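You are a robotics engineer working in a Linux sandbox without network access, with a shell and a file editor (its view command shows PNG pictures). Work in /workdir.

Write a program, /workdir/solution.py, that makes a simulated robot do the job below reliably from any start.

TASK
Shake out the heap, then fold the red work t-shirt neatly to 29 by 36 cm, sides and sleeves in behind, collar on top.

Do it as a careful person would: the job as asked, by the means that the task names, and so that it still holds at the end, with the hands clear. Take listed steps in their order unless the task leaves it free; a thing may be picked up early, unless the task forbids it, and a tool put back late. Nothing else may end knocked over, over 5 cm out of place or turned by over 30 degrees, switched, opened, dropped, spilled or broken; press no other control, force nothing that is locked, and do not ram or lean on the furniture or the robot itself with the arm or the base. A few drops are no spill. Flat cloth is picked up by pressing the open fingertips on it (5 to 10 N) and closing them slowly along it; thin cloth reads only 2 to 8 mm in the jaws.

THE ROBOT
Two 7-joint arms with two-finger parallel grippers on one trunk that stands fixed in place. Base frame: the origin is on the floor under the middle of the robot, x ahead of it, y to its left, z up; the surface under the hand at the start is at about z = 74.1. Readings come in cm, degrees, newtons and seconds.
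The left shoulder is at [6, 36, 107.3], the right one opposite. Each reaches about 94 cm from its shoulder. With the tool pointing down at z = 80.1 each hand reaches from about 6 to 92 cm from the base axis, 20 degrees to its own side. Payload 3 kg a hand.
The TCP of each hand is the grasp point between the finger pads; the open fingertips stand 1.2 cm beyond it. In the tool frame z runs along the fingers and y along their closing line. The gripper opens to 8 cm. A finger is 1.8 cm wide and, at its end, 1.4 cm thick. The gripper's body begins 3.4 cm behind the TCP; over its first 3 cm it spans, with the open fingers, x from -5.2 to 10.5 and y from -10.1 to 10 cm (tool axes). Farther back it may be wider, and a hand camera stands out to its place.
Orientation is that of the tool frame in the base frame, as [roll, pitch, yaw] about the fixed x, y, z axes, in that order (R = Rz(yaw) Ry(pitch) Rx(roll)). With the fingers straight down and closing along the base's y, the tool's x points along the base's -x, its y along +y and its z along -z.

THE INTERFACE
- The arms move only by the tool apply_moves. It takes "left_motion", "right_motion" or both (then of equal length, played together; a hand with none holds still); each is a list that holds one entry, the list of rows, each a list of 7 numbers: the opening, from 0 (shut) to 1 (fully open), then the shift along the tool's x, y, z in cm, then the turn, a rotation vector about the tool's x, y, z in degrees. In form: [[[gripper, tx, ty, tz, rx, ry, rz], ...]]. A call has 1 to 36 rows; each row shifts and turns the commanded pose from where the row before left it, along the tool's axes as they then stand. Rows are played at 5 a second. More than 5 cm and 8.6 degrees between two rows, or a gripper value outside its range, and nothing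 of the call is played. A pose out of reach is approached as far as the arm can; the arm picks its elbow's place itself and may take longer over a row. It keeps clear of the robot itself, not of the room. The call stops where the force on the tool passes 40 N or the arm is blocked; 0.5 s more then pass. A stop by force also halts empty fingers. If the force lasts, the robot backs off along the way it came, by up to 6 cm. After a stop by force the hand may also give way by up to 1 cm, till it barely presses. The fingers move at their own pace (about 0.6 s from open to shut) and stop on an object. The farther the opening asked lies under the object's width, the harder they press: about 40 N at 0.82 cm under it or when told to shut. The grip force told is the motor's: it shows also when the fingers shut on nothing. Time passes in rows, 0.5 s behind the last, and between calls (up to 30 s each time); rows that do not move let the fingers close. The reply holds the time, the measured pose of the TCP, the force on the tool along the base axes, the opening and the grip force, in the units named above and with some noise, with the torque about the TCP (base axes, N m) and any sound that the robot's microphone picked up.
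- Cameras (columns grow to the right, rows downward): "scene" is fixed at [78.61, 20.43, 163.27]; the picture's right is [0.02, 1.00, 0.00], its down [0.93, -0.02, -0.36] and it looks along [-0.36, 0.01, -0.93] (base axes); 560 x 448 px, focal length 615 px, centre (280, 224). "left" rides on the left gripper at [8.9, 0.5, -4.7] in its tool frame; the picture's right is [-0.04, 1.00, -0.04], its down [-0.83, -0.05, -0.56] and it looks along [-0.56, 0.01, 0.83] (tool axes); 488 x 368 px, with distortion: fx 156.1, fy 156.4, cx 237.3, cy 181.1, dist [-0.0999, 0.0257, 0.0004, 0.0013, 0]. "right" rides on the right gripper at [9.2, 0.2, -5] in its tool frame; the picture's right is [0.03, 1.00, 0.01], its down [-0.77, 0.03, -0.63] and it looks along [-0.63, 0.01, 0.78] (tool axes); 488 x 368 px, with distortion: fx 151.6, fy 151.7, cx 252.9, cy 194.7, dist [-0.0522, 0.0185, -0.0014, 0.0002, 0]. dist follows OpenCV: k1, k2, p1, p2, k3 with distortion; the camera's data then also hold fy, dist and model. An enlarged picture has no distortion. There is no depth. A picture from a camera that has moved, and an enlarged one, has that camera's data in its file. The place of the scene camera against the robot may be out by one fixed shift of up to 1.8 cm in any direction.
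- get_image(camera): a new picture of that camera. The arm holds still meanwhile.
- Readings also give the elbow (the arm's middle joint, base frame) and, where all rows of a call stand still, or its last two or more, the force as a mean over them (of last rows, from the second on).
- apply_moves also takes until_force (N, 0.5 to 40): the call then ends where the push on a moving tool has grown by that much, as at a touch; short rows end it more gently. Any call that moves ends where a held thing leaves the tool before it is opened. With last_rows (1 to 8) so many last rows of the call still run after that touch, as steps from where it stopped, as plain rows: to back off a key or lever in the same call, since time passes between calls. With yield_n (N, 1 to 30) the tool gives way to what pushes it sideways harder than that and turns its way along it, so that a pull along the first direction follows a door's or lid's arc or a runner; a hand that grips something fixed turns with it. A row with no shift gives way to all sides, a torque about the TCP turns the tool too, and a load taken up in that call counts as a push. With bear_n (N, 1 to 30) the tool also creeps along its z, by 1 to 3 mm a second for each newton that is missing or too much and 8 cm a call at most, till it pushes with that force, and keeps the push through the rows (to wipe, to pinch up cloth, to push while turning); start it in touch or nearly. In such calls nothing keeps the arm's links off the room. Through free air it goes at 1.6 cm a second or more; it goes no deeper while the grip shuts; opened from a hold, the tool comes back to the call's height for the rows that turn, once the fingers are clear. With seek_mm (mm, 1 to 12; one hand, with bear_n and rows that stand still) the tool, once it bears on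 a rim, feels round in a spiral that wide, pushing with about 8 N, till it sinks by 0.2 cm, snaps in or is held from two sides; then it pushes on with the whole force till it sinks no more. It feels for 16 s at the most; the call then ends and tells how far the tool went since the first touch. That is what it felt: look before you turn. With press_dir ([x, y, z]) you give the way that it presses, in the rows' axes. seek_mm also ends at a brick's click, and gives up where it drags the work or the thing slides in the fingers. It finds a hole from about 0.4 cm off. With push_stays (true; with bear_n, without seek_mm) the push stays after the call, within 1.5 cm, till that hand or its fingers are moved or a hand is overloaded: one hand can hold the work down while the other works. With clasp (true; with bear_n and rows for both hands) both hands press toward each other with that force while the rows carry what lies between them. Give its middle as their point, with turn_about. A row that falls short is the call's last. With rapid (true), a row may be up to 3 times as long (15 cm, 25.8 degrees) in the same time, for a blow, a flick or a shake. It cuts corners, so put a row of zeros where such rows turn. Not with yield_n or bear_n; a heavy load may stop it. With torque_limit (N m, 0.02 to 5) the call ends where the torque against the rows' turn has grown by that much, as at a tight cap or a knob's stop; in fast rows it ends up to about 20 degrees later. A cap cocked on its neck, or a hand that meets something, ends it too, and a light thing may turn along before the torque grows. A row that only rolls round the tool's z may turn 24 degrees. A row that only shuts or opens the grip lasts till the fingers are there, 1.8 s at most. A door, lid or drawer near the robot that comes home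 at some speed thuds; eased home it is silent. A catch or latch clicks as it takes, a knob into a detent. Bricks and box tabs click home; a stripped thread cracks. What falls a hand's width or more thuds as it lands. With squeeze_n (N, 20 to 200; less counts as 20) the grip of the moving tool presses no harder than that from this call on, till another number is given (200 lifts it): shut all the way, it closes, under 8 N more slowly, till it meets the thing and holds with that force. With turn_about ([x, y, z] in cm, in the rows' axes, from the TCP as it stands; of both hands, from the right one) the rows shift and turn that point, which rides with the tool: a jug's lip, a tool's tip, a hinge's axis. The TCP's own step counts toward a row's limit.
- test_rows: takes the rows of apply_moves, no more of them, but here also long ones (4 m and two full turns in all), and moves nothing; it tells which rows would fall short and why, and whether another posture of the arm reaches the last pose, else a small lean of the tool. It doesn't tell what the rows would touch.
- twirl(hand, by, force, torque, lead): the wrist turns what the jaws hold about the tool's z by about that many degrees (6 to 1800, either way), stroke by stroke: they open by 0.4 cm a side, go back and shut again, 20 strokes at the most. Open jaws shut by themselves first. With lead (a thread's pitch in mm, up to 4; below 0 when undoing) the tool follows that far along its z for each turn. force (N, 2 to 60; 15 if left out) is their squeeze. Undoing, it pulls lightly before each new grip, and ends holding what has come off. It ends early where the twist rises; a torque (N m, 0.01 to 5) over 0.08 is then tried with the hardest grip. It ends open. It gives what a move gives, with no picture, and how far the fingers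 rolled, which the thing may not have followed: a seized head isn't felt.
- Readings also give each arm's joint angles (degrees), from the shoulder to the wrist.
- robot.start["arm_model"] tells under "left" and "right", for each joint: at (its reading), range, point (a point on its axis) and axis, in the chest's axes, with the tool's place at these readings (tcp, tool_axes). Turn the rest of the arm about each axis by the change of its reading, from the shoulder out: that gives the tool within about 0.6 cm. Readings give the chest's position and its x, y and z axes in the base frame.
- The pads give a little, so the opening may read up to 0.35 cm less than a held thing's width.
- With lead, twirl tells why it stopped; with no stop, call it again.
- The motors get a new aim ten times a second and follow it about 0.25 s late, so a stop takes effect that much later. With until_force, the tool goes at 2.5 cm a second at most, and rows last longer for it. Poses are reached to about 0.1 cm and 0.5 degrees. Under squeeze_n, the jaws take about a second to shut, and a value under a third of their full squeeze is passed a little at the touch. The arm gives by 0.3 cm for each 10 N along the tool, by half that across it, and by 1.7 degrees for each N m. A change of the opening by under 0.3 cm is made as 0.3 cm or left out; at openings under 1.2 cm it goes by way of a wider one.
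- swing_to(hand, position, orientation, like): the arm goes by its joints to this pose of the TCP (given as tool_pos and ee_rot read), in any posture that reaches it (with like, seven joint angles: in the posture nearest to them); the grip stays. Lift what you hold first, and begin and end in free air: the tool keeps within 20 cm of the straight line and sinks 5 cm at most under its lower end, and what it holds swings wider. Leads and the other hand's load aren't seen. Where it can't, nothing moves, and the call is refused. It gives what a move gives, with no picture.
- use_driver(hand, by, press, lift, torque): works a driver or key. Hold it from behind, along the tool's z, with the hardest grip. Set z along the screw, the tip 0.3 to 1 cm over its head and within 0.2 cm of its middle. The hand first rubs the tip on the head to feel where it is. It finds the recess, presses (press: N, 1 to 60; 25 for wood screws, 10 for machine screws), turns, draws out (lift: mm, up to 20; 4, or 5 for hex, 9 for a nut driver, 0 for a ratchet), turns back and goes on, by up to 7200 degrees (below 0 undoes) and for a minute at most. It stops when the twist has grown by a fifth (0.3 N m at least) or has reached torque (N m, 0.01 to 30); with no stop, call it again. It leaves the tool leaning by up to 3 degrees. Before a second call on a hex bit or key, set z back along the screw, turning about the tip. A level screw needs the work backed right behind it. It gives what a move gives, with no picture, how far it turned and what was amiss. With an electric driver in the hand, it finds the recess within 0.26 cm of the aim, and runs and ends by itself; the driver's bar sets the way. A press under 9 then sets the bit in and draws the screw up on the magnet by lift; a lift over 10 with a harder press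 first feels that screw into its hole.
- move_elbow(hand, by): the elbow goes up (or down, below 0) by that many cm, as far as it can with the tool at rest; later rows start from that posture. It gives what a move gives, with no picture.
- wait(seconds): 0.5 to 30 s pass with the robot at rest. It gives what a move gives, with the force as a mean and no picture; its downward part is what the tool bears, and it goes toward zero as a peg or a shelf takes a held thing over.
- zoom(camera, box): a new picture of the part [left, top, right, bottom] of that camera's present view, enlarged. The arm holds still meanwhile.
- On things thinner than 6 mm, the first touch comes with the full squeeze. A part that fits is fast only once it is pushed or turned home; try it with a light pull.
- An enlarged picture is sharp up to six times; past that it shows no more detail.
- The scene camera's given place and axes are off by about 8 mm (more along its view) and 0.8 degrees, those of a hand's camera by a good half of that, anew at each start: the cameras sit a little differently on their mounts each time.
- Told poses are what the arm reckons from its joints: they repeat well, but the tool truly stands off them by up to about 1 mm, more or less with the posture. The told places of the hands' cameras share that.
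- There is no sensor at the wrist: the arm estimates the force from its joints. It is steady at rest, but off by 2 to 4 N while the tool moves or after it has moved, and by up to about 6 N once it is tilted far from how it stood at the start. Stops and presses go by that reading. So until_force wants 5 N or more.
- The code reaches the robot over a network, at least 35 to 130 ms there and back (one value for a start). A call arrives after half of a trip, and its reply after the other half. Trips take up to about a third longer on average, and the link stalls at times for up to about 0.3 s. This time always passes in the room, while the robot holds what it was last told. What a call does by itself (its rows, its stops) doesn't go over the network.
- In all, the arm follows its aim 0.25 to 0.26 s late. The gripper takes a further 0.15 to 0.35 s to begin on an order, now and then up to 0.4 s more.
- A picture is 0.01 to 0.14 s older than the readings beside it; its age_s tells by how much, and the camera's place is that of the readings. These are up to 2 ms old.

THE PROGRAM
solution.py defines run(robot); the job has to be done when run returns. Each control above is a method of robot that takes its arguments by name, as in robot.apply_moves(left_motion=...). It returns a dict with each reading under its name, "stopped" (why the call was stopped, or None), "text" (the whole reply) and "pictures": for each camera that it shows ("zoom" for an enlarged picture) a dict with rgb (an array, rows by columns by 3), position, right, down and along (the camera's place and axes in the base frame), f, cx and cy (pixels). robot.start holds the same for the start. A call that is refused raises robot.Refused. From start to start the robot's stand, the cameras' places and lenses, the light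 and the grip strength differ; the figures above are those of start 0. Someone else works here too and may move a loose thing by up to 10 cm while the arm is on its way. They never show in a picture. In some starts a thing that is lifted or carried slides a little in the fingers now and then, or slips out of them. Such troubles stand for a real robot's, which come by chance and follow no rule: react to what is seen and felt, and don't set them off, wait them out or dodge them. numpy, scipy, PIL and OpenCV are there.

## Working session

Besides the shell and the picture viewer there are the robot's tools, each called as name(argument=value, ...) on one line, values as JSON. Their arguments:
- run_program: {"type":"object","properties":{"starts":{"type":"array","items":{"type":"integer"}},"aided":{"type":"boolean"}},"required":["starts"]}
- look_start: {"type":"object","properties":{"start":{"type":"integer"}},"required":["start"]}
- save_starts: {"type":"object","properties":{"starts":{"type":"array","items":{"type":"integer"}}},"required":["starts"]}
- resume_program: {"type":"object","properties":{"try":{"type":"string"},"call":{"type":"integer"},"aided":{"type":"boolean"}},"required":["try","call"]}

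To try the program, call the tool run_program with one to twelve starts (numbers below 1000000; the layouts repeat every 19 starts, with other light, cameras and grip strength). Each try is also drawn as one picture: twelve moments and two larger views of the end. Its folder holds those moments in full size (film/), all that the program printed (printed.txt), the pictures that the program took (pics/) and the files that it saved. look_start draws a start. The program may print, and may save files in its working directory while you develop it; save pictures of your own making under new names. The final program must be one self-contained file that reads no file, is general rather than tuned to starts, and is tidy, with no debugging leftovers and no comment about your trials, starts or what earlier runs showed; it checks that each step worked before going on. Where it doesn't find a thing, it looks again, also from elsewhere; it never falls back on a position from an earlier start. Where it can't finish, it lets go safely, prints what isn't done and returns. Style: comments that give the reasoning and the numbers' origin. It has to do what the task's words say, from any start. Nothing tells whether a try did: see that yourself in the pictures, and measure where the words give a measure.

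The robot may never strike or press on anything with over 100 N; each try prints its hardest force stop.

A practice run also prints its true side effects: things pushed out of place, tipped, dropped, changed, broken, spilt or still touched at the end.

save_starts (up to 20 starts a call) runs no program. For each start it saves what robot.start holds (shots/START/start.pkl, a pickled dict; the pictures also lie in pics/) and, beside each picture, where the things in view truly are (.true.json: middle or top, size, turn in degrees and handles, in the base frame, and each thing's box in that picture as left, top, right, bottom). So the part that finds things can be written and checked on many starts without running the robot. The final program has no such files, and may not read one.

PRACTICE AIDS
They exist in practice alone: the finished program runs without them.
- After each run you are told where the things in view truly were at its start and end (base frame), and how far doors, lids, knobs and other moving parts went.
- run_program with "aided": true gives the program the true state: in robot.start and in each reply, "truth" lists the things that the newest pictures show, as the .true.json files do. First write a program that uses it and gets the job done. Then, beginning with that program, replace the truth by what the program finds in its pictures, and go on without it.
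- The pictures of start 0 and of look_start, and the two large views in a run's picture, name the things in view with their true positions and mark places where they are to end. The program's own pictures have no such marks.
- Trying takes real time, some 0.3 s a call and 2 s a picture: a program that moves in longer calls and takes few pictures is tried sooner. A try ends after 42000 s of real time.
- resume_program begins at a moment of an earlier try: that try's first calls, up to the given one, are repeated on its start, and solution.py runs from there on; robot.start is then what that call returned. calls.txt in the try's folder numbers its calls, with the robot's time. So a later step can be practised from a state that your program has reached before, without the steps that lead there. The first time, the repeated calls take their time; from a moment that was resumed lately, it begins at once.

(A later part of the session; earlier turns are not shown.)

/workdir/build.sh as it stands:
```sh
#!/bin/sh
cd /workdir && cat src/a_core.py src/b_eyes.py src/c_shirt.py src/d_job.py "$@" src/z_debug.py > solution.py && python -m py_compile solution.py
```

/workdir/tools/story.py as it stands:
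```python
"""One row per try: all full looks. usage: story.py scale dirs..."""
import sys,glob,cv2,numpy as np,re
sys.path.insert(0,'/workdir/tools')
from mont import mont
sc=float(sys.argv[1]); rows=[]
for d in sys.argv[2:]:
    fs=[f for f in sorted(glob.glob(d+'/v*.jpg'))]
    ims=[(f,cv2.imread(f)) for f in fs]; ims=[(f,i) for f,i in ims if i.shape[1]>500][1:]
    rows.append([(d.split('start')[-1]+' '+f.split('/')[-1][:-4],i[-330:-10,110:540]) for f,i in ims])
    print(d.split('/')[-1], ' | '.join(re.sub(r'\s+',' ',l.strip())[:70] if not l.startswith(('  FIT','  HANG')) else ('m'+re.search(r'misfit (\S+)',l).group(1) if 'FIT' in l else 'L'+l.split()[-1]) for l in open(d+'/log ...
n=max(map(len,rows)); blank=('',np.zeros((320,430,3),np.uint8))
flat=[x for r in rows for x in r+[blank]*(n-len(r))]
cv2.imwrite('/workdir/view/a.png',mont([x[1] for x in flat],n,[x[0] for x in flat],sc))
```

```bash
cd /workdir && cat src/d_job.py src/z_debug.py
```

```text
# ---------------------------------------------------------------- where to pinch

def tip(view, direction, near=None, inset=3.0):
    """Where to pinch the cloth's outermost point in a direction (within 7 cm of a place, if one
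    is given), and the heading from that point into the cloth."""
    points = view.points if near is None else view.points[np.linalg.norm(view.points - near, axis=1) < 7]
    if len(points) == 0:
        raise Mishap("there is no cloth where a corner should lie")
    end = points[np.argmax(points @ direction)]
    inward = unit(view.points[np.linalg.norm(view.points - end, axis=1) < 7].mean(0) - end)
    return end + inset * inward, heading(inward)


def rim(view, near, inset=2.5):
    """The point nearest to a place that lies just so far inside the cloth's outline."""
    points = view.grid.points(np.abs(view.depth - inset) < 0.2)
    return points[np.argmin(np.linalg.norm(points - near, axis=1))]


def line_grips(view, point, yaw, inset=2.5):
    """Grips on both ends of a straight line across the cloth; its heading points to the left hand's end."""
    line = point + np.arange(-100, 100, 0.1)[:, None] * along(yaw)
    line = line[view.grid.at(view.depth, line) > inset]
    if len(line) < 150:
        raise Mishap("the fold line misses the cloth")
    return {"left": (line[-1], yaw), "right": (line[0], yaw)}


def span(points):
    return float(np.linalg.norm(np.subtract(points["left"], points["right"])[:2]))


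# ---------------------------------------------------------------- handling cloth

PINCH = 5.0         # opening for a pinch: it gathers a pleat half as high, about the length of the pads
HOLDING = 0.08      # least gap that tells of cloth in the jaws: empty they read 0.0, two layers 0.35
RAPID = 14.5        # cm a row for shakes; the interface allows 15
LOW = 2.2           # height of the TCP when cloth is put down: the fingertips stay 1 cm off the table
APART = 35.0        # hands nearer than this are in each other's way


class Hands:
    """Pinching, carrying and letting go of cloth."""

    def __init__(self, arms):
        self.arms = arms

    def grip_axes(self, hand, point, yaw, least_lean=0):
        """Tool axes for a pinch that closes across the heading yaw, or None if the point is out of reach.
        Far out the tool has to lean, by 20 degrees at most for its camera's sake, and so to turn outward."""
        out = self.arms.outward(hand, point)
        for lean, share in ((0, 1), (5, 1), (10, 1), (15, 1), (20, 1), (20, 0.6), (20, 0.3), (20, 0)):
            axes = tool(out + share * wrap(yaw - out, 180), max(lean, least_lean))
            if min(point) > 0.5 and self.arms.spare_reach(hand, [*point, TIP], axes) > 0:
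                return axes
        return None

    def carry(self, hand, point, yaw=None, close=False):
        """The pose in which a hand holds cloth at a point: the higher and farther, the more it leans out.
        Close to the other hand, the right one leans its wrist out from under the left forearm."""
        out = self.arms.outward(hand, point)
        yaw = out if yaw is None else yaw
        least = np.clip(point[1] - 15, 0, 20 if hand == "right" else 0) if close else np.clip(point[2] - 28, 0, 75)
        for lean in np.arange(least, 91, 5):
            if self.arms.spare_reach(hand, point, tool(yaw, lean, out)) > 1.5:
                break
        return dict(at=np.array(point, float), axes=tool(yaw, lean, out))

    def holding(self, points, yaws=None, **pace):
        """A waypoint that holds cloth at a point for each hand named."""
        close = len(points) == 2 and span(points) < APART
        return {**{hand: self.carry(hand, points[hand], yaws and yaws[hand], close) for hand in points}, **pace}

    def yaws(self):
        return {hand: heading(self.arms.axes(hand)[:, 1]) - 90 for hand in HANDS}

    def places(self):
        return {hand: self.arms.position(hand)[:2] for hand in HANDS}

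    def reaches(self, hand, point):
        """Whether a hand can hold cloth at a point over the table."""
        return 2 <= point[0] <= 62 and self.arms.spare_reach(hand, point, self.carry(hand, point)["axes"]) > 1

    def stations(self, points, height):
        """Places over the cloth near the points, where each arm is at ease and clear of the other."""
        points = {hand: np.array(point[:2], float) for hand, point in points.items()}
        if len(points) == 2 and span(points) < APART:
            points = {"left": points["left"] + [0, 14], "right": points["right"] - [0, 22]}
        for hand, point in points.items():
            shoulder = self.arms.shoulder(hand)[:2]
            points[hand] = np.array([*(shoulder + unit(point - shoulder) * np.clip(np.linalg.norm(point - shoulder), 40, 72)), height])
        return points

    def pinch(self, grips):
        """Presses the open fingertips on the cloth and closes them along it. grips: hand -> (point, yaw)."""
        arms = self.arms
        points = {hand: grips[hand][0] for hand in grips}
        close = len(grips) == 2 and span(points) < APART
        axes = {hand: self.grip_axes(hand, *grips[hand], 15 if close and hand == "right" else 0) for hand in grips}
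        if any(a is None for a in axes.values()):
            raise Mishap("a place to pinch is out of reach")
        # Heights of the TCP at which the fingertips, 1.8 cm wide, just touch the table.
        floor = {hand: TIP * abs(axes[hand][2, 2]) + 0.9 * abs(axes[hand][2, 0]) for hand in grips}

        def above(hand, distance):
            return np.array([*points[hand], floor[hand]]) - distance * axes[hand][:, 2]

        for hand, station in sorted(self.stations(points, 22).items(), reverse=True):
            arms.swing(hand, station, axes[hand])
        arms.move({hand: dict(at=above(hand, 9), opening=PINCH) for hand in grips})
        arms.play({hand: dict(at=above(hand, 0.9)) for hand in grips})
        # The arm gives 0.3 cm for 10 N, so aiming at the table presses flat cloth with about 7 N.
        if arms.play({hand: dict(at=above(hand, 0.03)) for hand in grips}, step=0.3, until_force=9):
            arms.play({hand: dict(at=above(hand, max(arms.position(hand)[2] - floor[hand] - 0.35, 0.03))) for hand in grips})
        # Fingers that close on the bare table chatter hard; where they came down beside the cloth, they hover.
        bare = [hand for hand in grips if arms.position(hand)[2] < floor[hand] + 0.11]
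        if bare:
            log("  BARE", bare)
            arms.play({hand: dict(at=above(hand, 0.18)) for hand in bare})
        if arms.play(*({hand: dict(opening=gap) for hand in grips} for gap in (3.4, 1.8, 0))):
            arms.play({hand: dict(at=arms.position(hand) + [0, 0, 0.1], opening=0) for hand in grips}, {"rows": 4})
        self.check_hold(grips)

    def check_hold(self, hands):
        for hand in hands:
            if self.arms.gap(hand) < HOLDING:
                raise Mishap(f"the {hand} hand holds no cloth")

    def release(self, hands):
        """Opens the fingers where they are and lifts them clear."""
        arms = self.arms
        arms.play({hand: dict(opening=3.5) for hand in hands})
        stations = self.stations({hand: arms.position(hand) for hand in hands}, 18)
        arms.play({hand: dict(at=arms.position(hand) - 5 * arms.axes(hand)[:, 2]) for hand in hands},
                  {**{hand: dict(at=stations[hand]) for hand in hands}, "step": 8})

    def shake(self, pose):
        """Waypoints for two quick jerks down and up again; each pauses for a row, or its corner would be cut."""
        return [{**{hand: dict(at=pose[hand]["at"] - [0, 0, drop]) for hand in HANDS if hand in pose}, "step": RAPID}
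                for drop in (12, 12, 0, 0, 12, 12, 0, 0)]

    def hang(self, width, depth, slack, yaws=None, middle=42):
        """Lifts the shirt between both hands, draws its top edge taut and shakes it. Returns that edge's length."""
        arms = self.arms

        def pose(height, **pace):
            return self.holding({"right": [22, middle - width / 2, height], "left": [22, middle + width / 2, height]}, yaws, **pace)
        arms.move({hand: dict(at=arms.position(hand) - 4 * arms.axes(hand)[:, 2]) for hand in HANDS},
                  pose(30, step=7), pose(depth + 14, step=9))
        self.check_hold(HANDS)
        pull = np.array([0, slack / 2, 0])
        arms.play({"left": dict(at=arms.aim("left")[0] + pull), "right": dict(at=arms.aim("right")[0] - pull)}, step=0.5, until_force=6)
        self.check_hold(HANDS)
        log("  TAUT", round(width, 1), round(span(self.places()), 1))
        width = max(width, span(self.places()) - 2)
        arms.move(pose(depth + 14), *self.shake(pose(depth + 14)))
        return width

    def lay(self, ends, ahead, depth, drag, yaws=None, low=LOW):
        """Lays down what hangs from both hands, which come to rest at the ends. Its lower edge lands ahead of them,
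        and the hands come back as fast as they sink, so that it neither piles up nor rolls under."""
        def pose(outs, height, **pace):
            points = {hand: [*(ends[hand] + outs[hand] * ahead), height] for hand in HANDS}
            log("    LAY", *(np.array(points[hand]) for hand in HANDS))
            return self.holding(points, yaws, **pace)
        top = depth + 4
        first = {hand: next((out for out in np.arange(top + drag, 0, -1.0) if self.reaches(hand, [*(ends[hand] + out * ahead), top])), 0)
                 for hand in HANDS}
        heights = np.linspace(top, 7.5, int(np.ceil((top - 7.5) / 12)) + 1)[1:]
        self.arms.move(pose(first, top, step=10), {"rows": 2},
                       *(pose({hand: min(height + max(drag, 3), first[hand] - 0.5 * (top - height)) for hand in HANDS}, height, step=6) for height in heights),
                       pose(dict.fromkeys(HANDS, 4), low + 1.5, step=4), pose(dict.fromkeys(HANDS, 0), low, step=3))
        self.check_hold(HANDS)


# ---------------------------------------------------------------- the job

WIDTH, LENGTH = 29.0, 36.0


def shoulder_point(across):
    """A point of the pattern just inside the shoulder's edge."""
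    return np.array([across, np.interp(abs(across), *zip(NECK, SLEEVE)) - 2.8])


class Job:
    def __init__(self, robot):
        self.arms = Arms(robot)
        self.eyes = Eyes(self.arms)
        self.hands = Hands(self.arms)
        self.folds = 0
        self.spreads = 0        # how often in a row it has been spread out
        self.kept = False       # whether the right hand still holds its corner

    def park(self):
        frame = self.arms.frame
        if np.linalg.norm(frame.to_base(self.arms.position("right")) - [40, -52, 112]) > 2:
            self.arms.swing("right", frame.from_base([40, -52, 112]), frame.axes.T @ tool(80, 62))

    def look(self):
        if not self.kept:
            self.park()
        self.arms.swing("left", [31, 48, 64], tool(180, 22, 0))
        return self.eyes.top_view()

    def prepare(self):
        arms = self.arms
        self.park()
        arms.swing("left", [60, 27, 66], tool(180, 22, 0))
        if not self.eyes.survey():
            raise Mishap("no shirt")
        spot = [16, 80]
        arms.swing("left", [*spot, 22], tool(0))
        arms.move({"left": dict(at=[*spot, 3.5])})
        arms.play({"left": dict(at=[*spot, -1.5])}, step=0.14, until_force=6)
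        arms.frame.origin[2] += arms.position("left")[2] - TIP
        arms.move({"left": dict(at=[*spot, 22])})
        log("TABLE", np.round(arms.frame.origin, 2).tolist(), heading(arms.frame.axes[:, 0]), self.eyes.deep, self.eyes.clutter)

    def rope(self, grip, way):
        """Shakes the shirt from one pinch and lays it along the table, to the left (way 1) or right (-1). Returns its length."""
        arms, hands = self.arms, self.hands
        hands.pinch({"left": grip})
        top = np.array([24.0, 50 - 16 * way, 92.0])
        pose = hands.holding({"left": top}, step=10)
        start = arms.position("left")
        arms.move({"left": dict(at=start + [0, 0, 4])}, hands.holding({"left": [*(0.4 * start + 0.6 * top)[:2], 45]}, step=10),
                  pose, *hands.shake(pose))
        hands.check_hold(["left"])
        hanging = self.eyes.hanging("right", "left")
        length = np.clip(top[2] - hanging[:, 2].min(), 35, 80) if len(hanging) else 75
        log("  HANG", top, "L", round(length, 1))
        first = 50 - way * (length + 10) / 2
        arms.move(hands.holding({"left": [16, first, length + 7]}), hands.holding({"left": [15, 100 - first, 3]}), step=8)
        hands.check_hold(["left"])
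        return length

    def shake_out(self, grip, by_hem):
        """Ropes the shirt, takes both ends of the rope and lays the shirt out between them."""
        arms, hands = self.arms, self.hands
        way = -1 if by_hem else 1
        log("ACT rope", way)
        if self.rope(grip, way) < 58:
            hands.release(["left"])
            view = self.look()
            grip, way = tip(view, along(-90 * way)), 1
            mark(view, [grip[0]])
            log("ACT rerope")
            self.rope(grip, way)
        log("ACT stretch")
        if way == 1:
            arms.swing("right", [14, 16, 42], tool(45))
            view = self.eyes.top_view("right", Grid((-12, -12), (60, 80)))
            grips = {"right": tip(view, along(-90))}
        else:
            hands.release(["left"])
            view = self.look()
            grips = {"right": tip(view, along(-90), inset=2.6), "left": tip(view, along(90), inset=4.0)}
        mark(view, [g[0] for g in grips.values()])
        hands.pinch(grips)
        width = span(hands.places()) - 1
        width = hands.hang(width, 50, max(82 - width, 2))
        left = min(12 + width, self.eyes.clutter[1] - 6)
        hands.lay({"right": np.array([6.0, left - width]), "left": np.array([6.0, left])}, along(0), 50, 4)
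        hands.release(["left"])
        self.kept = True

    def exposed(self, view, layout, point):
        """Whether a point of the pattern lies on seen cloth, with no other part of the shirt over or under it."""
        flat = layout.spread(point)
        twin = layout.to_pattern(layout.mirror(flat))
        alone = PATTERN_GRID.at(PATTERN_DEPTH, twin)[0] < -3 or np.linalg.norm(twin - point) < 12
        return alone and view.grid.at(view.depth, layout.place(point))[0] > -2

    def corner_grip(self, view, layout, corner):
        """Pinch point and heading at the seen corner nearest to one of the pattern."""
        place = layout.place(corner)
        distances = np.linalg.norm(view.points - place, axis=1)
        return tip(view, unit(place - view.points[distances < distances.min() + 14].mean(0)), place)

    def side_grips(self, view, layout):
        """Grips on the hem's corner (right hand) and the shoulder (left hand) of one side, or None."""
        for side in (1, -1):
            hem, shoulder = np.array([side * (HEM[0] - 2), 2]), shoulder_point(side * 20.5)
            if not (self.exposed(view, layout, hem) and self.exposed(view, layout, shoulder)
                    and layout.beyond(layout.place(shoulder)) > 15):
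                continue
            left = rim(view, layout.place(shoulder))
            if self.kept:
                right, grips = self.hands.places()["right"], {}
                log("   KEPT", right, layout.place(hem))
                if np.linalg.norm(right - layout.place(hem)) > 7:
                    continue
            else:
                grips = {"right": self.corner_grip(view, layout, [side * HEM[0], 0])}
                right = grips["right"][0]
            grips["left"] = left, heading(left - right)
            log("   SIDE", left, right, round(np.linalg.norm(left - right), 1), round(heading(left - right)))
            if (44 < np.linalg.norm(left - right) < 70 and 20 < heading(left - right) < 130
                    and all(self.hands.grip_axes(hand, *grips[hand]) is not None for hand in grips)):
                return grips
        return None

    def loose_grip(self, view, layout):
        """Where to pick the shirt up for a shake, and whether that is taken for a corner of the hem."""
        options = []
        if layout.misfit < 0.9 and view.area > 1500:
            for point in (shoulder_point(26), shoulder_point(-26), np.add(HEM, [-2, 2]), np.add(HEM, [-2, 2]) * [-1, 1]):
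                if self.exposed(view, layout, point) and layout.beyond(layout.place(point)) > 20:
                    by_hem = point[1] < 10
                    options.append((self.corner_grip(view, layout, point) if by_hem else (rim(view, layout.place(point)), 0), by_hem))
        if view.area > 1000:
            options.append((tip(view, along(0)), True))
        tips = [tip(view, along(angle)) for angle in range(0, 360, 10)]
        options += [(grip, False) for grip in sorted(tips, key=lambda grip: np.sum(np.linalg.norm(view.points - grip[0], axis=1) < 9))]
        for grip, by_hem in options:
            if self.hands.grip_axes("left", *grip) is not None:
                return grip, by_hem
        raise Mishap("no part of the shirt is in reach")

    def spread(self, grips):
        arms, hands = self.arms, self.hands
        hands.pinch(grips)
        self.kept = False
        width = span(hands.places()) - 2
        width = hands.hang(width, 56, max(68 - width, 2))
        near = {hand: min(4.0, arms.shoulder(hand)[0] + 34) for hand in HANDS}
        hands.lay({"right": np.array([near["right"], 9]), "left": np.array([near["left"], 9 + width])}, along(0), 56, 5)
        hands.release(HANDS)

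    def fold_in_half(self, view, layout):
        hands = self.hands
        near, far = sorted(layout.spread([[x, NECK[1] - LENGTH + 0.7] for x in (-20, 20)]), key=lambda point: point[0])
        grips = line_grips(view, near, heading(far - near), 2.2)
        mark(view, [g[0] for g in grips.values()])
        hands.pinch(grips)
        yaws = {hand: yaw + 90 - grips[hand][1] for hand, yaw in hands.yaws().items()}
        width = hands.hang(span(hands.places()) - 2, LENGTH, 10, yaws, 29)
        hands.lay({"right": np.array([41.0, 28 - width / 2]), "left": np.array([41.0, 28 + width / 2])}, along(180), LENGTH - 1, 2, yaws)
        hands.release(HANDS)

    def fold_side(self, view, side):
        arms, hands = self.arms, self.hands
        outline = resample(view.grid.outline(view.cloth), 1.0)
        offset, normal = straight_side(outline, 180)
        down, outward = along(normal), side * along(normal - 90)
        if side == 1:
            across = np.median(view.grid.points(view.pale) @ outward) + WIDTH / 2
        else:
            lane = outline[np.abs(outline @ down - offset - 16) < 11] @ outward
            across = np.median(lane[lane < lane.mean()]) + WIDTH
        length = np.max(outline[np.abs(outline @ outward - across + WIDTH / 2) < 10] @ down) - offset
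        log("  TUCK", round(offset, 1), round(normal, 1), round(across, 1), round(length, 1))
        grips = {hand: ((offset + distance) * down + across * outward, normal - 180) for hand, distance in (("left", 2.8), ("right", length - 7))}
        mark(view, [g[0] for g in grips.values()])
        hands.pinch(grips)
        yaws = hands.yaws()
        ends = {hand: grips[hand][0] + sign * 0.4 * down for hand, sign in zip(HANDS, (-1, 1))}
        arms.move(*(hands.holding({hand: [*(ends[hand] - out * outward), height] for hand in HANDS}, yaws) for out, height in ((1, 5), (14, 20))))
        hands.lay(ends, -outward, 20, 0, yaws, LOW + 0.5)
        hands.release(HANDS)

    def step(self):
        """Looks at the shirt and does what comes next. Returns True when the job is done."""
        view = self.look()
        folds, self.folds = self.folds, 0
        log("  BOX", folds, *box(view)[:2], np.array(box(view)[2:]), "fill", round(view.area / np.prod(box(view)[2:]), 2))
        if folds == 3:
            return True
        if folds:
            log("ACT side", folds)
            self.fold_side(view, 1 if folds == 1 else -1)
            self.folds = folds + 1
            return False
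        layout = fit_layout(view)
        mark(view, layout.place(resample(PATTERN, 0.5)), (255, 255, 0), line=True)
        face_up = view.pale.sum() > 30 * PX ** 2
        known = layout.misfit < 1.0 and view.area > 1500
        log("  FIT", layout.parameters, "size", round(layout.size, 3), "misfit", round(layout.misfit, 2), "face_up", face_up)
        if known and face_up and view.area > 2650 and self.spreads:
            log("ACT half_fold")
            self.fold_in_half(view, layout)
            self.folds, self.spreads = 1, 0
            return False
        grips = self.side_grips(view, layout) if known else None
        if grips:
            mark(view, [g[0] for g in grips.values()])
            log("ACT spread")
            self.spread(grips)
            self.spreads += 1
        elif self.kept:
            self.let_go()
        else:
            grip, by_hem = self.loose_grip(view, layout)
            mark(view, [grip[0]])
            self.spreads = 0
            self.shake_out(grip, by_hem)
        return False

    def let_go(self):
        """Lowers whatever the hands hold onto the free part of the table, and opens them."""
        arms, hands = self.arms, self.hands
        self.kept = False
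        holding = [hand for hand in HANDS if HOLDING < arms.gap(hand) < 2 and arms.position(hand)[2] > 12]
        if holding:
            places = {"left": [22, 62, 8], "right": [18, 22, 8]}
            arms.play(hands.holding({hand: [*places[hand][:2], max(arms.position(hand)[2], 45)] for hand in holding}),
                      hands.holding({hand: places[hand] for hand in holding}), step=7)
        busy = [hand for hand in HANDS if arms.gap(hand) < 3 or arms.position(hand)[2] < 12]
        if busy:
            hands.release(busy)


def box(view):
    """The smallest rectangle round the cloth: its middle, its axis along the table, its size across and along that."""
    middle, (a, b), angle = cv2.minAreaRect(view.grid.outline(view.cloth).astype(np.float32))
    if abs(wrap(angle, 180)) > 45:
        a, b, angle = b, a, angle - 90
    return np.array(middle), along(wrap(angle, 180) + 90), a, b


def run(robot):
    job = Job(robot)
    job.prepare()
    for _ in range(STEPS):
        try:
            if job.step():
                return
        except (Mishap, robot.Refused) as trouble:
            log("MISHAP", trouble)
            job.let_go()
        if _time.time() - _T0 > LIMIT and job.folds == 0 and (job.spreads == 0 or _time.time() - _T0 > LIMIT + 500): break
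    job.let_go(); job.look()
STEPS, LIMIT = 20, 3300


# ================================================================ DEBUG (development only)
import time as _time, pickle as _pickle, traceback as _tb
_T0 = _time.time(); _LOG = None; _N = [0]; _TRUTH = [None]; _V = [0]; _ARMS = [None]
def log(*a):
    global _LOG
    if _LOG is None: _LOG = open("log.txt", "w")
    with np.printoptions(precision=1, suppress=True, linewidth=200):
        print(*a, file=_LOG, flush=True)
def _r(v): return np.round(np.asarray(v, float), 1).tolist()
_call = Arms.call
def _dcall(self, name, **kw):
    _ARMS[0] = self
    who = "/".join(f.name for f in _tb.extract_stack()[-6:-1] if not f.name.startswith(("_", "<")) and f.name not in ("run", "move", "colours"))
    try:
        rep = _call(self, name, **kw)
    except Exception as e:
        log("REFUSED", name, who, e); raise
    _N[0] += 1
    s = self.state
    opts = {k: v for k, v in kw.items() if not k.endswith("motion") and k not in ("position", "orientation", "like")}
    n = [len(v[0]) for k, v in kw.items() if k.endswith("motion")]
    log(f"[{_N[0]}] {name} {who} {n} {opts} t={s['t']:.1f} real={_time.time()-_T0:.0f}", ("STOP " + rep["stopped"]) if rep.get("stopped") else "")
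    extra = [l for l in rep["text"].split("\n") if not l.startswith(("t:", "left_", "right_", "chest", "left joints", "right joints", "stopped", "stops so far", "taken"))]
    if extra and name != "zoom": log("     TEXT", extra)
    if name in ("apply_moves", "swing_to", "wait"):
        for h in HANDS:
            if h + "_motion" in kw or kw.get("hand") == h:
                log("     ", h[0], _r(self.position(h)), "F", s[h + "_ft_force"], "gap", s[h + "_finger_gap"], "q", [int(q) for q in s[h + "_joint angles"]])
    for t in rep.get("truth", []) or []:
        if "shirt" in t["name"]:
            d = dict(c=_r(self.frame.from_base(t["own_corners"])), neck=_r(self.frame.from_base(t["neck"])), open=t["lies_open"], top=float(round(t["top_z"] - self.frame.origin[2], 1)),
                     **{k: v for k, v in t.items() if k not in ("own_corners", "neck", "lies_open", "top_z", "name", "box", "centre", "corners")})
            if d != _TRUTH[0]: log("      T", d)
            _TRUTH[0] = d
    return rep
Arms.call = _dcall
_tv = Eyes.top_view
def _dtv(self, *a, **k):
    v = _tv(self, *a, **k); _V[0] += 1; v.name = f"v{_V[0]:02d}_c{_N[0]}"
    log("  VIEW", v.name, "area", round(v.area), "pale", round(v.pale.sum() / PX ** 2, 1))
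    _pickle.dump(dict(low=v.grid.low, shape=v.grid.shape, rgb=cv2.imencode(".png", v.rgb)[1], cloth=np.packbits(v.cloth), pale=np.packbits(v.pale), truth=_TRUTH[0],
                      origin=self.arms.frame.origin, axes=self.arms.frame.axes, deep=self.deep, clutter=self.clutter, grey=self.grey), open(v.name + ".pkl", "wb"))
    v.im = v.rgb[..., ::-1].copy()
    cs, _ = cv2.findContours(v.cloth.astype(np.uint8), cv2.RETR_LIST, cv2.CHAIN_APPROX_NONE)
    cv2.drawContours(v.im, cs, -1, (0, 255, 255), 1)
    v.im = np.ascontiguousarray(v.im[::-1, ::-1])
    if _TRUTH[0]:
        for p, l in zip(_TRUTH[0]["c"] + [_TRUTH[0]["neck"]], ["h0", "h1", "s2", "s3", "n"]): mark(v, [p[:2]], (255, 255, 255), l)
    mark(v, [[self.deep, 0], [0, 0], [0, 130]], (255, 128, 0), line=True)
    mark(v, [[self.deep, self.clutter[1]], self.clutter, [self.clutter[0], 130]], (255, 128, 0), line=True)
    return v
Eyes.top_view = _dtv
def mark(v, pts, col=(255, 0, 255), label=None, line=False):
    if not hasattr(v, "im"): return
    px = [(int(v.grid.shape[1] - 1 - (p[1] - v.grid.low[1]) * PX), int(v.grid.shape[0] - 1 - (p[0] - v.grid.low[0]) * PX)) for p in pts]
    if line: cv2.polylines(v.im, [np.array(px, np.int32)], False, col, 1)
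    else:
        for p in px: cv2.circle(v.im, p, 3, col, -1)
    if label: cv2.putText(v.im, label, (px[0][0] + 4, px[0][1] - 4), 0, 0.5, col, 1)
    cv2.imwrite(v.name + ".jpg", v.im)
_run = run
def run(robot):
    try:
        _run(robot)
    except Exception:
        log(_tb.format_exc()); print(_tb.format_exc()[-400:])
    print("real", round(_time.time() - _T0))
```

```bash
cd /workdir && cat tools/mock.py && ls runs | head -100 | tr '\n' ' ' && ls runs/010_start12
```

```text
"""Kinematic dry run: python tools/mock.py view.pkl[:folds[:opened]] ..."""
import sys,time; sys.path.insert(0,'/workdir/tools')
from offline import *
from scipy.spatial.transform import Rotation as Rot
g=load_src('src/a_core.py','src/b_eyes.py','src/c_shirt.py','src/d_job.py')
np.set_printoptions(precision=1,suppress=True,linewidth=200)
VERB='-v' in sys.argv
class R:
    class Refused(Exception): pass
    def __init__(s):
        s.start=pickle.load(open('/workdir/shots/0/start.pkl','rb')); s.s={k:v for k,v in s.start.items() if k!='pictures'}; s.s['stopped']=None
    def swing_to(s,hand,position,orientation,like=None):
        s.s[hand+'_tool_pos']=position; s.s[hand+'_ee_rot']=orientation; return dict(s.s)
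    def wait(s,**k): return dict(s.s)
    def apply_moves(s,**k):
        for h in ('left','right'):
            if h+'_motion' in k:
                p=np.array(s.s[h+'_tool_pos'],float); M=g['turn']('xyz',s.s[h+'_ee_rot']); sp=[];near=[]
                for r in k[h+'_motion'][0]:
                    f=3 if k.get('rapid') else 1
                    assert np.linalg.norm(r[1:4])<=5*f and np.linalg.norm(r[4:])<=8.6*f and 0<=r[0]<=1,r
                    p=p+M@r[1:4]; M=M@Rot.from_rotvec(r[4:],degrees=True).as_matrix()
                    a=s.arms; q=a.frame.from_base(p); sp.append(a.spare_reach(h,q,a.frame.axes.T@M)); near.append(np.linalg.norm((q-a.shoulder(h))[:2]))
                s.s[h+'_tool_pos']=p.tolist(); s.s[h+'_ee_rot']=Rot.from_matrix(M).as_euler('xyz',degrees=True).tolist(); s.s[h+'_finger_gap']=max(r[0]*8,0.35)
                if VERB or min(sp)<0 or min(near)<24: print('   ',h[0],len(sp),q,'lean %.0f'%np.degrees(np.arccos(min(1,-M[2,2]))),'spare %.1f near %.0f'%(min(sp),min(near)))
        return dict(s.s)
for arg in sys.argv[1:]:
    if arg=='-v': continue
    f,*st=arg.split(':'); v=load_view(g,f); r=R(); job=g['Job'](r); r.arms=job.arms
    job.arms.frame=g['Frame'](v.d['origin'],g['heading'](v.d['axes'][:,0])); e=job.eyes
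    e.deep,e.clutter,e.grid=v.d['deep'],np.array([29,94.]),v.grid
    e.top_view=lambda *a,**k: v
    e.hanging=lambda *a: np.array([[0,0,15.]])
    t=time.time(); print(f,'sh',job.arms.shoulder('left')[:2],job.arms.shoulder('right')[:2],round(time.time()-t,1))
    if st: job.folds=int(st[0]); job.spreads=1
    try: job.step()
    except g['Mishap'] as m: print('MISHAP',m); job.let_go()
002_start0 003_start10 003_start11 003_start16 003_start17 003_start4 003_start9 004_start0 004_start1 004_start10 004_start13 004_start14 004_start16 004_start17 004_start2 004_start4 004_start5 004_start6 004_start9 005_start0 005_start1 005_start10 005_start11 005_start13 005_start16 005_start2 005_start3 005_start4 005_start5 005_start7 005_start8 006_start1 006_start10 006_start9 007_start10 007_start8 007_start9 008_start0 008_start1 008_start10 008_start11 008_start13 008_start16 008_start2 008_start3 008_start4 008_start5 008_start7 008_start8 009_start0 009_start1 009_start10 009_start13 009_start16 009_start2 009_start3 009_start8 010_start0 010_start1 010_start10 010_start12 010_start14 010_start15 010_start16 010_start2 010_start3 010_start6 010_start8 010_start9 calls.txt
film
film.png
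log.txt
pics
printed.txt
solution.py
v01_c9.jpg
v01_c9.pkl
v02_c20.jpg
v02_c20.pkl
v03_c35.jpg
v03_c35.pkl
v04_c51.jpg
v04_c51.pkl
v05_c67.jpg
v05_c67.pkl
v06_c81.jpg
v06_c81.pkl
v07_c95.jpg
v07_c95.pkl
```

```bash
cd /workdir && python tools/mock.py -v runs/010_start12/v04_c51.pkl:0 runs/010_start12/v07_c95.pkl:1 runs/010_start12/v07_c95.pkl:2 2>&1 | tail -70; python tools/story.py 0.6 runs/010_start12
```

```text
runs/010_start12/v04_c51.pkl sh [-29.8  51.8] [-17.3 -19.2] 0.0
  BOX 0 [29.4 35.7] [0.1 1. ] [62.7 64.8] fill 0.7
  FIT [16.5  5.9 76.   0.9 -0.5 -2. ] size 0.928 misfit 0.75 face_up True
ACT half_fold
    l 3 [43.1 31.8 10.2] lean 0 spare 3.1 near 73
    r 3 [ 3.8 41.6 10.2] lean 0 spare 14.3 near 64
    l 2 [43.1 31.8  2.1] lean 0 spare 2.2 near 76
    r 2 [ 3.8 41.6  2.1] lean 0 spare 13.3 near 64
    l 3 [43.1 31.8  1.2] lean 0 spare 2.1 near 76
    r 3 [ 3.8 41.6  1.2] lean 0 spare 13.1 near 64
  BARE ['left', 'right']
    l 1 [43.1 31.8  1.4] lean 0 spare 2.1 near 76
    r 1 [ 3.8 41.6  1.4] lean 0 spare 13.2 near 64
    l 3 [43.1 31.8  1.4] lean 0 spare 2.1 near 76
    r 3 [ 3.8 41.6  1.4] lean 0 spare 13.2 near 64
    l 13 [22.  48.3 50. ] lean 22 spare 2.7 near 52
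    r 13 [22.   9.7 50. ] lean 22 spare 13.9 near 49
    l 10 [22.  53.3 50. ] lean 22 spare 22.1 near 52
    r 10 [22.   4.7 50. ] lean 22 spare 24.6 near 46
  TAUT 38.6 48.6
    l 9 [22.  52.3 50. ] lean 22 spare 22.2 near 52
    r 9 [22.   5.7 50. ] lean 22 spare 26.0 near 46
    LAY [ 2.  51.3 39. ] [ 2.   4.7 39. ]
    LAY [ 9.5 51.3 28.5] [ 9.5  4.7 28.5]
    LAY [20.  51.3 18. ] [20.   4.7 18. ]
    LAY [30.5 51.3  7.5] [30.5  4.7  7.5]
    LAY [37.  51.3  3.7] [37.   4.7  3.7]
    LAY [41.  51.3  2.2] [41.   4.7  2.2]
    l 18 [41.  51.3  2.2] lean 0 spare 7.0 near 32
    r 18 [41.   4.7  2.2] lean 0 spare 14.7 near 31
    l 1 [41.  51.3  2.2] lean 0 spare 7.0 near 71
    r 1 [41.   4.7  2.2] lean 0 spare 14.7 near 63
    l 4 [41.  51.3 18. ] lean 0 spare 7.4 near 71
    r 4 [41.   4.7 18. ] lean 0 spare 15.1 near 63
runs/010_start12/v07_c95.pkl sh [-29.8  51.8] [-17.3 -19.2] 0.0
  BOX 1 [27.1 23. ] [0. 1.] [42.2 38. ] fill 0.83
ACT side 1
  TUCK -40.9 165.9 37.1 42.8
    l 6 [44.4 27.1 10.2] lean 10 spare 3.9 near 73
    r 6 [11.7 35.3 10.1] lean 15 spare 18.0 near 47
    l 2 [45.8 26.8  2.2] lean 10 spare 1.4 near 79
    r 2 [13.7 34.8  2.3] lean 15 spare 16.4 near 62
    l 3 [45.9 26.7  1.4] lean 10 spare 1.1 near 80
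    r 3 [13.9 34.7  1.4] lean 15 spare 16.1 near 62
  BARE ['left', 'right']
    l 1 [45.9 26.7  1.5] lean 10 spare 1.2 near 80
    r 1 [13.9 34.8  1.6] lean 15 spare 16.2 near 62
    l 3 [45.9 26.7  1.5] lean 10 spare 1.2 near 80
    r 3 [13.9 34.8  1.6] lean 15 spare 16.2 near 62
    l 8 [42.9 13.1 20. ] lean 20 spare 1.7 near 80
    r 8 [10.2 21.3 20. ] lean 6 spare 18.4 near 49
    LAY [40.5  3.4 24. ] [ 7.7 11.6 24. ]
    LAY [41.8  8.5 15.8] [ 9.  16.7 15.8]
    LAY [43.8 16.5  7.5] [11.  24.7  7.5]
    LAY [45.3 22.8  4.2] [12.6 31.   4.2]
    LAY [46.3 26.6  2.7] [13.6 34.8  2.7]
    l 12 [46.3 26.6  2.7] lean 15 spare 1.7 near 80
    r 12 [13.6 34.8  2.7] lean 20 spare 20.8 near 40
    l 1 [46.3 26.6  2.7] lean 15 spare 2.3 near 80
    r 1 [13.6 34.8  2.7] lean 20 spare 20.8 near 62
    l 5 [41.5 41.3 18. ] lean 15 spare 3.4 near 72
    r 5 [13.6 12.8 18. ] lean 20 spare 22.3 near 44
runs/010_start12/v07_c95.pkl sh [-29.8  51.8] [-17.3 -19.2] 0.0
  BOX 2 [27.1 23. ] [0. 1.] [42.2 38. ] fill 0.83
ACT side 2
  TUCK -40.9 165.9 -17.6 43.2
MISHAP a place to pinch is out of reach
010_start12 m2.56 | rope | L69.0 | stretch | m0.38 | spread | m0.75 | far_fold | near_fold | half_fold
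```

View /workdir/view/a.png

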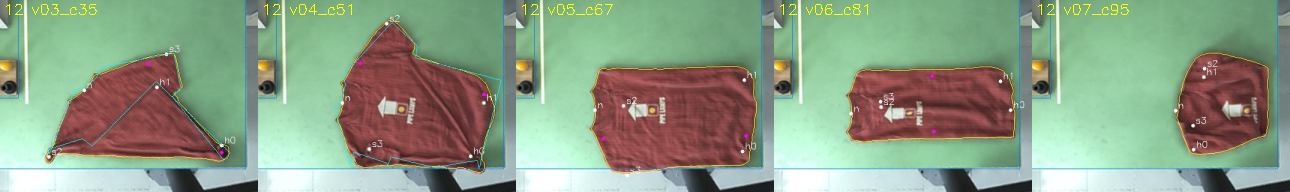

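```bash
cd /workdir && ./build.sh
```

```text
(no output)
```

run_program(starts=[0,1,2,3,6,8,9,10,12,14,15,16], aided=true)

```text
start 0: the program ran to its end; ended at 306 s after 123 calls; force stops 0; side effects: none; picture: runs/011_start0/film.png
truly, at the start (base frame, cm): red work t-shirt middle [66.4, 26.1, 77.9], its own corners (two of the hem, then the upper outer ends) [[67.4, 33.2, 74.3], [67.1, 23.2, 74.3], [48.3, 28.9, 74.2], [73.8, 30.1, 74.2]], the middle of its top edge [60.5, 19.2, 74.3], 14% lying open
truly, at the end (base frame, cm): red work t-shirt middle [52.8, 28.5, 74.8], its own corners (two of the hem, then the upper outer ends) [[36.2, -13.5, 74.3], [63.0, 20.9, 74.3], [40.7, 65.4, 74.6], [81.6, 13.8, 74.2]], the middle of its top edge [69.6, 49.2, 74.3], 61% lying open
real 3433

start 1: the program ran to its end; ended at 357 s after 191 calls; force stops 0; side effects: none; picture: runs/011_start1/film.png
truly, at the start (base frame, cm): red work t-shirt middle [62.9, 23.5, 78.0], its own corners (two of the hem, then the upper outer ends) [[63.1, 14.1, 74.0], [61.1, 24.7, 73.8], [74.9, 14.7, 74.8], [56.6, 17.0, 73.7]], the middle of its top edge [66.7, 34.2, 74.1], 12% lying open
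truly, at the end (base frame, cm): red work t-shirt middle [55.0, 18.3, 74.2], its own corners (two of the hem, then the upper outer ends) [[34.8, -14.1, 73.8], [62.9, -18.5, 73.8], [79.7, 29.4, 73.7], [47.6, 38.1, 75.1]], the middle of its top edge [59.1, 47.6, 73.9], 75% lying open
real 1913

start 2: the program ran to its end; ended at 382 s after 125 calls; force stops 0; side effects: none; picture: runs/011_start2/film.png
truly, at the start (base frame, cm): red work t-shirt middle [69.9, 20.8, 78.2], its own corners (two of the hem, then the upper outer ends) [[70.5, 30.1, 74.2], [71.6, 19.5, 74.0], [58.7, 30.5, 75.0], [76.8, 26.7, 73.9]], the middle of its top edge [65.2, 10.4, 74.3], 12% lying open
truly, at the end (base frame, cm): red work t-shirt middle [63.1, 1.5, 75.0], its own corners (two of the hem, then the upper outer ends) [[47.5, -11.1, 74.0], [70.0, 11.2, 74.0], [56.7, 5.2, 75.0], [52.8, -8.8, 76.2]], the middle of its top edge [45.4, 5.2, 74.0], 34% lying open
real 3600

start 3: the program ran to its end; ended at 386 s after 136 calls; force stops 0; side effects: none; picture: runs/011_start3/film.png
truly, at the start (base frame, cm): red work t-shirt middle [65.1, 18.0, 78.3], its own corners (two of the hem, then the upper outer ends) [[64.5, 8.6, 74.2], [63.4, 19.3, 74.0], [76.3, 8.2, 75.1], [58.2, 12.1, 74.0]], the middle of its top edge [69.8, 28.4, 74.3], 12% lying open
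truly, at the end (base frame, cm): red work t-shirt middle [61.5, 4.7, 75.2], its own corners (two of the hem, then the upper outer ends) [[49.0, 3.9, 74.3], [51.6, 17.2, 74.4], [56.5, 7.1, 74.0], [56.8, 5.8, 74.8]], the middle of its top edge [43.1, 5.0, 74.1], 30% lying open
real 3679

start 6: the program ran to its end; ended at 359 s after 134 calls; force stops 0; side effects: none; picture: runs/011_start6/film.png
truly, at the start (base frame, cm): red work t-shirt middle [62.4, 23.7, 77.1], its own corners (two of the hem, then the upper outer ends) [[65.8, 32.1, 73.4], [67.6, 21.2, 73.3], [52.7, 27.9, 74.0], [72.7, 28.7, 73.2]], the middle of its top edge [54.0, 10.8, 73.7], 14% lying open
truly, at the end (base frame, cm): red work t-shirt middle [47.6, 20.7, 74.0], its own corners (two of the hem, then the upper outer ends) [[39.5, 61.9, 73.3], [72.3, 43.2, 73.3], [64.3, -5.6, 73.2], [51.7, 15.2, 73.2]], the middle of its top edge [37.3, -9.7, 74.1], 55% lying open
real 3702

start 8: the program ran to its end; ended at 345 s after 134 calls; force stops 0; side effects: none; picture: runs/011_start8/film.png
truly, at the start (base frame, cm): red work t-shirt middle [64.4, 26.8, 78.3], its own corners (two of the hem, then the upper outer ends) [[64.0, 36.2, 74.2], [66.2, 25.7, 74.0], [52.2, 35.3, 75.0], [70.6, 33.4, 74.0]], the middle of its top edge [60.8, 16.0, 74.3], 12% lying open
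truly, at the end (base frame, cm): red work t-shirt middle [43.4, 23.9, 74.8], its own corners (two of the hem, then the upper outer ends) [[37.6, 68.8, 74.7], [64.2, 41.3, 74.0], [38.2, -7.3, 74.0], [64.3, 24.4, 74.1]], the middle of its top edge [37.1, -1.8, 77.0], 43% lying open
real 4069

start 9: the program ran to its end; ended at 293 s after 109 calls; force stops 0; side effects: none; picture: runs/011_start9/film.png
truly, at the start (base frame, cm): red work t-shirt middle [67.9, 16.6, 79.2], its own corners (two of the hem, then the upper outer ends) [[68.8, 25.9, 75.1], [69.5, 15.2, 74.9], [57.0, 26.8, 76.0], [75.0, 22.3, 74.9]], the middle of its top edge [62.8, 6.4, 75.2], 12% lying open
truly, at the end (base frame, cm): red work t-shirt middle [51.6, 21.1, 75.6], its own corners (two of the hem, then the upper outer ends) [[74.8, -5.6, 75.5], [77.8, 41.4, 74.9], [48.9, 51.1, 74.9], [33.8, -12.4, 75.7]], the middle of its top edge [54.3, 18.5, 75.6], 62% lying open
real 3644

start 10: the program ran to its end; ended at 210 s after 102 calls; force stops 0; side effects: none; picture: runs/011_start10/film.png
truly, at the start (base frame, cm): red work t-shirt middle [52.4, 36.6, 77.5], its own corners (two of the hem, then the upper outer ends) [[46.0, 41.0, 74.0], [51.5, 30.6, 74.8], [41.0, 39.4, 74.9], [61.8, 49.8, 73.7]], the middle of its top edge [57.1, 29.7, 73.9], 15% lying open
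truly, at the end (base frame, cm): red work t-shirt middle [45.7, 34.2, 74.1], its own corners (two of the hem, then the upper outer ends) [[35.3, 0.3, 76.8], [72.5, 3.1, 73.8], [59.3, 56.5, 73.7], [37.8, 50.2, 74.8]], the middle of its top edge [38.4, 63.4, 74.1], 78% lying open
real 1995

start 12: the program ran to its end; ended at 363 s after 119 calls; force stops 0; side effects: none; picture: runs/011_start12/film.png
truly, at the start (base frame, cm): red work t-shirt middle [67.7, 19.2, 77.5], its own corners (two of the hem, then the upper outer ends) [[68.5, 28.5, 73.5], [69.3, 17.8, 73.3], [56.7, 29.2, 74.3], [74.7, 24.9, 73.2]], the middle of its top edge [62.7, 8.9, 73.6], 12% lying open
truly, at the end (base frame, cm): red work t-shirt middle [58.9, 2.8, 74.4], its own corners (two of the hem, then the upper outer ends) [[46.6, 5.1, 73.8], [45.4, 14.8, 73.3], [53.5, 3.6, 73.2], [56.4, 5.9, 75.8]], the middle of its top edge [40.5, 3.9, 73.3], 30% lying open
real 3620

start 14: the program ran to its end; ended at 294 s after 116 calls; force stops 0; side effects: none; picture: runs/011_start14/film.png
truly, at the start (base frame, cm): red work t-shirt middle [60.6, 23.1, 77.8], its own corners (two of the hem, then the upper outer ends) [[63.2, 10.3, 74.0], [60.5, 23.6, 73.8], [72.7, 30.6, 74.5], [56.8, 13.5, 73.8]], the middle of its top edge [66.3, 34.5, 73.9], 12% lying open
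truly, at the end (base frame, cm): red work t-shirt middle [45.0, 17.1, 75.2], its own corners (two of the hem, then the upper outer ends) [[43.1, 51.5, 74.2], [50.9, 28.2, 74.3], [34.6, -7.0, 78.3], [65.9, 15.9, 73.8]], the middle of its top edge [42.8, -2.3, 73.8], 30% lying open
real 3586

start 15: the program ran to its end; ended at 293 s after 110 calls; force stops 0; side effects: none; picture: runs/011_start15/film.png
truly, at the start (base frame, cm): red work t-shirt middle [53.9, 36.3, 78.0], its own corners (two of the hem, then the upper outer ends) [[56.0, 27.2, 74.0], [51.9, 37.1, 73.8], [67.4, 30.2, 74.8], [49.0, 28.7, 73.7]], the middle of its top edge [55.4, 47.6, 74.1], 12% lying open
truly, at the end (base frame, cm): red work t-shirt middle [46.1, 36.4, 74.3], its own corners (two of the hem, then the upper outer ends) [[58.5, 45.9, 74.9], [25.2, 73.4, 75.6], [73.9, 54.9, 74.2], [33.2, 3.0, 76.8]], the middle of its top edge [63.9, 18.6, 73.9], 59% lying open
real 3529

start 16: the program ran to its end; ended at 286 s after 109 calls; force stops 0; side effects: none; picture: runs/011_start16/film.png
truly, at the start (base frame, cm): red work t-shirt middle [58.3, 38.4, 78.5], its own corners (two of the hem, then the upper outer ends) [[56.0, 47.5, 74.4], [60.3, 37.7, 74.3], [44.6, 44.3, 75.3], [63.0, 46.2, 74.2]], the middle of its top edge [57.0, 27.1, 74.5], 12% lying open
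truly, at the end (base frame, cm): red work t-shirt middle [42.2, 40.1, 74.7], its own corners (two of the hem, then the upper outer ends) [[53.9, 50.3, 76.5], [19.8, 76.5, 74.3], [67.9, 60.9, 74.7], [34.8, 0.3, 76.2]], the middle of its top edge [62.3, 24.4, 74.3], 61% lying open
real 3342
```

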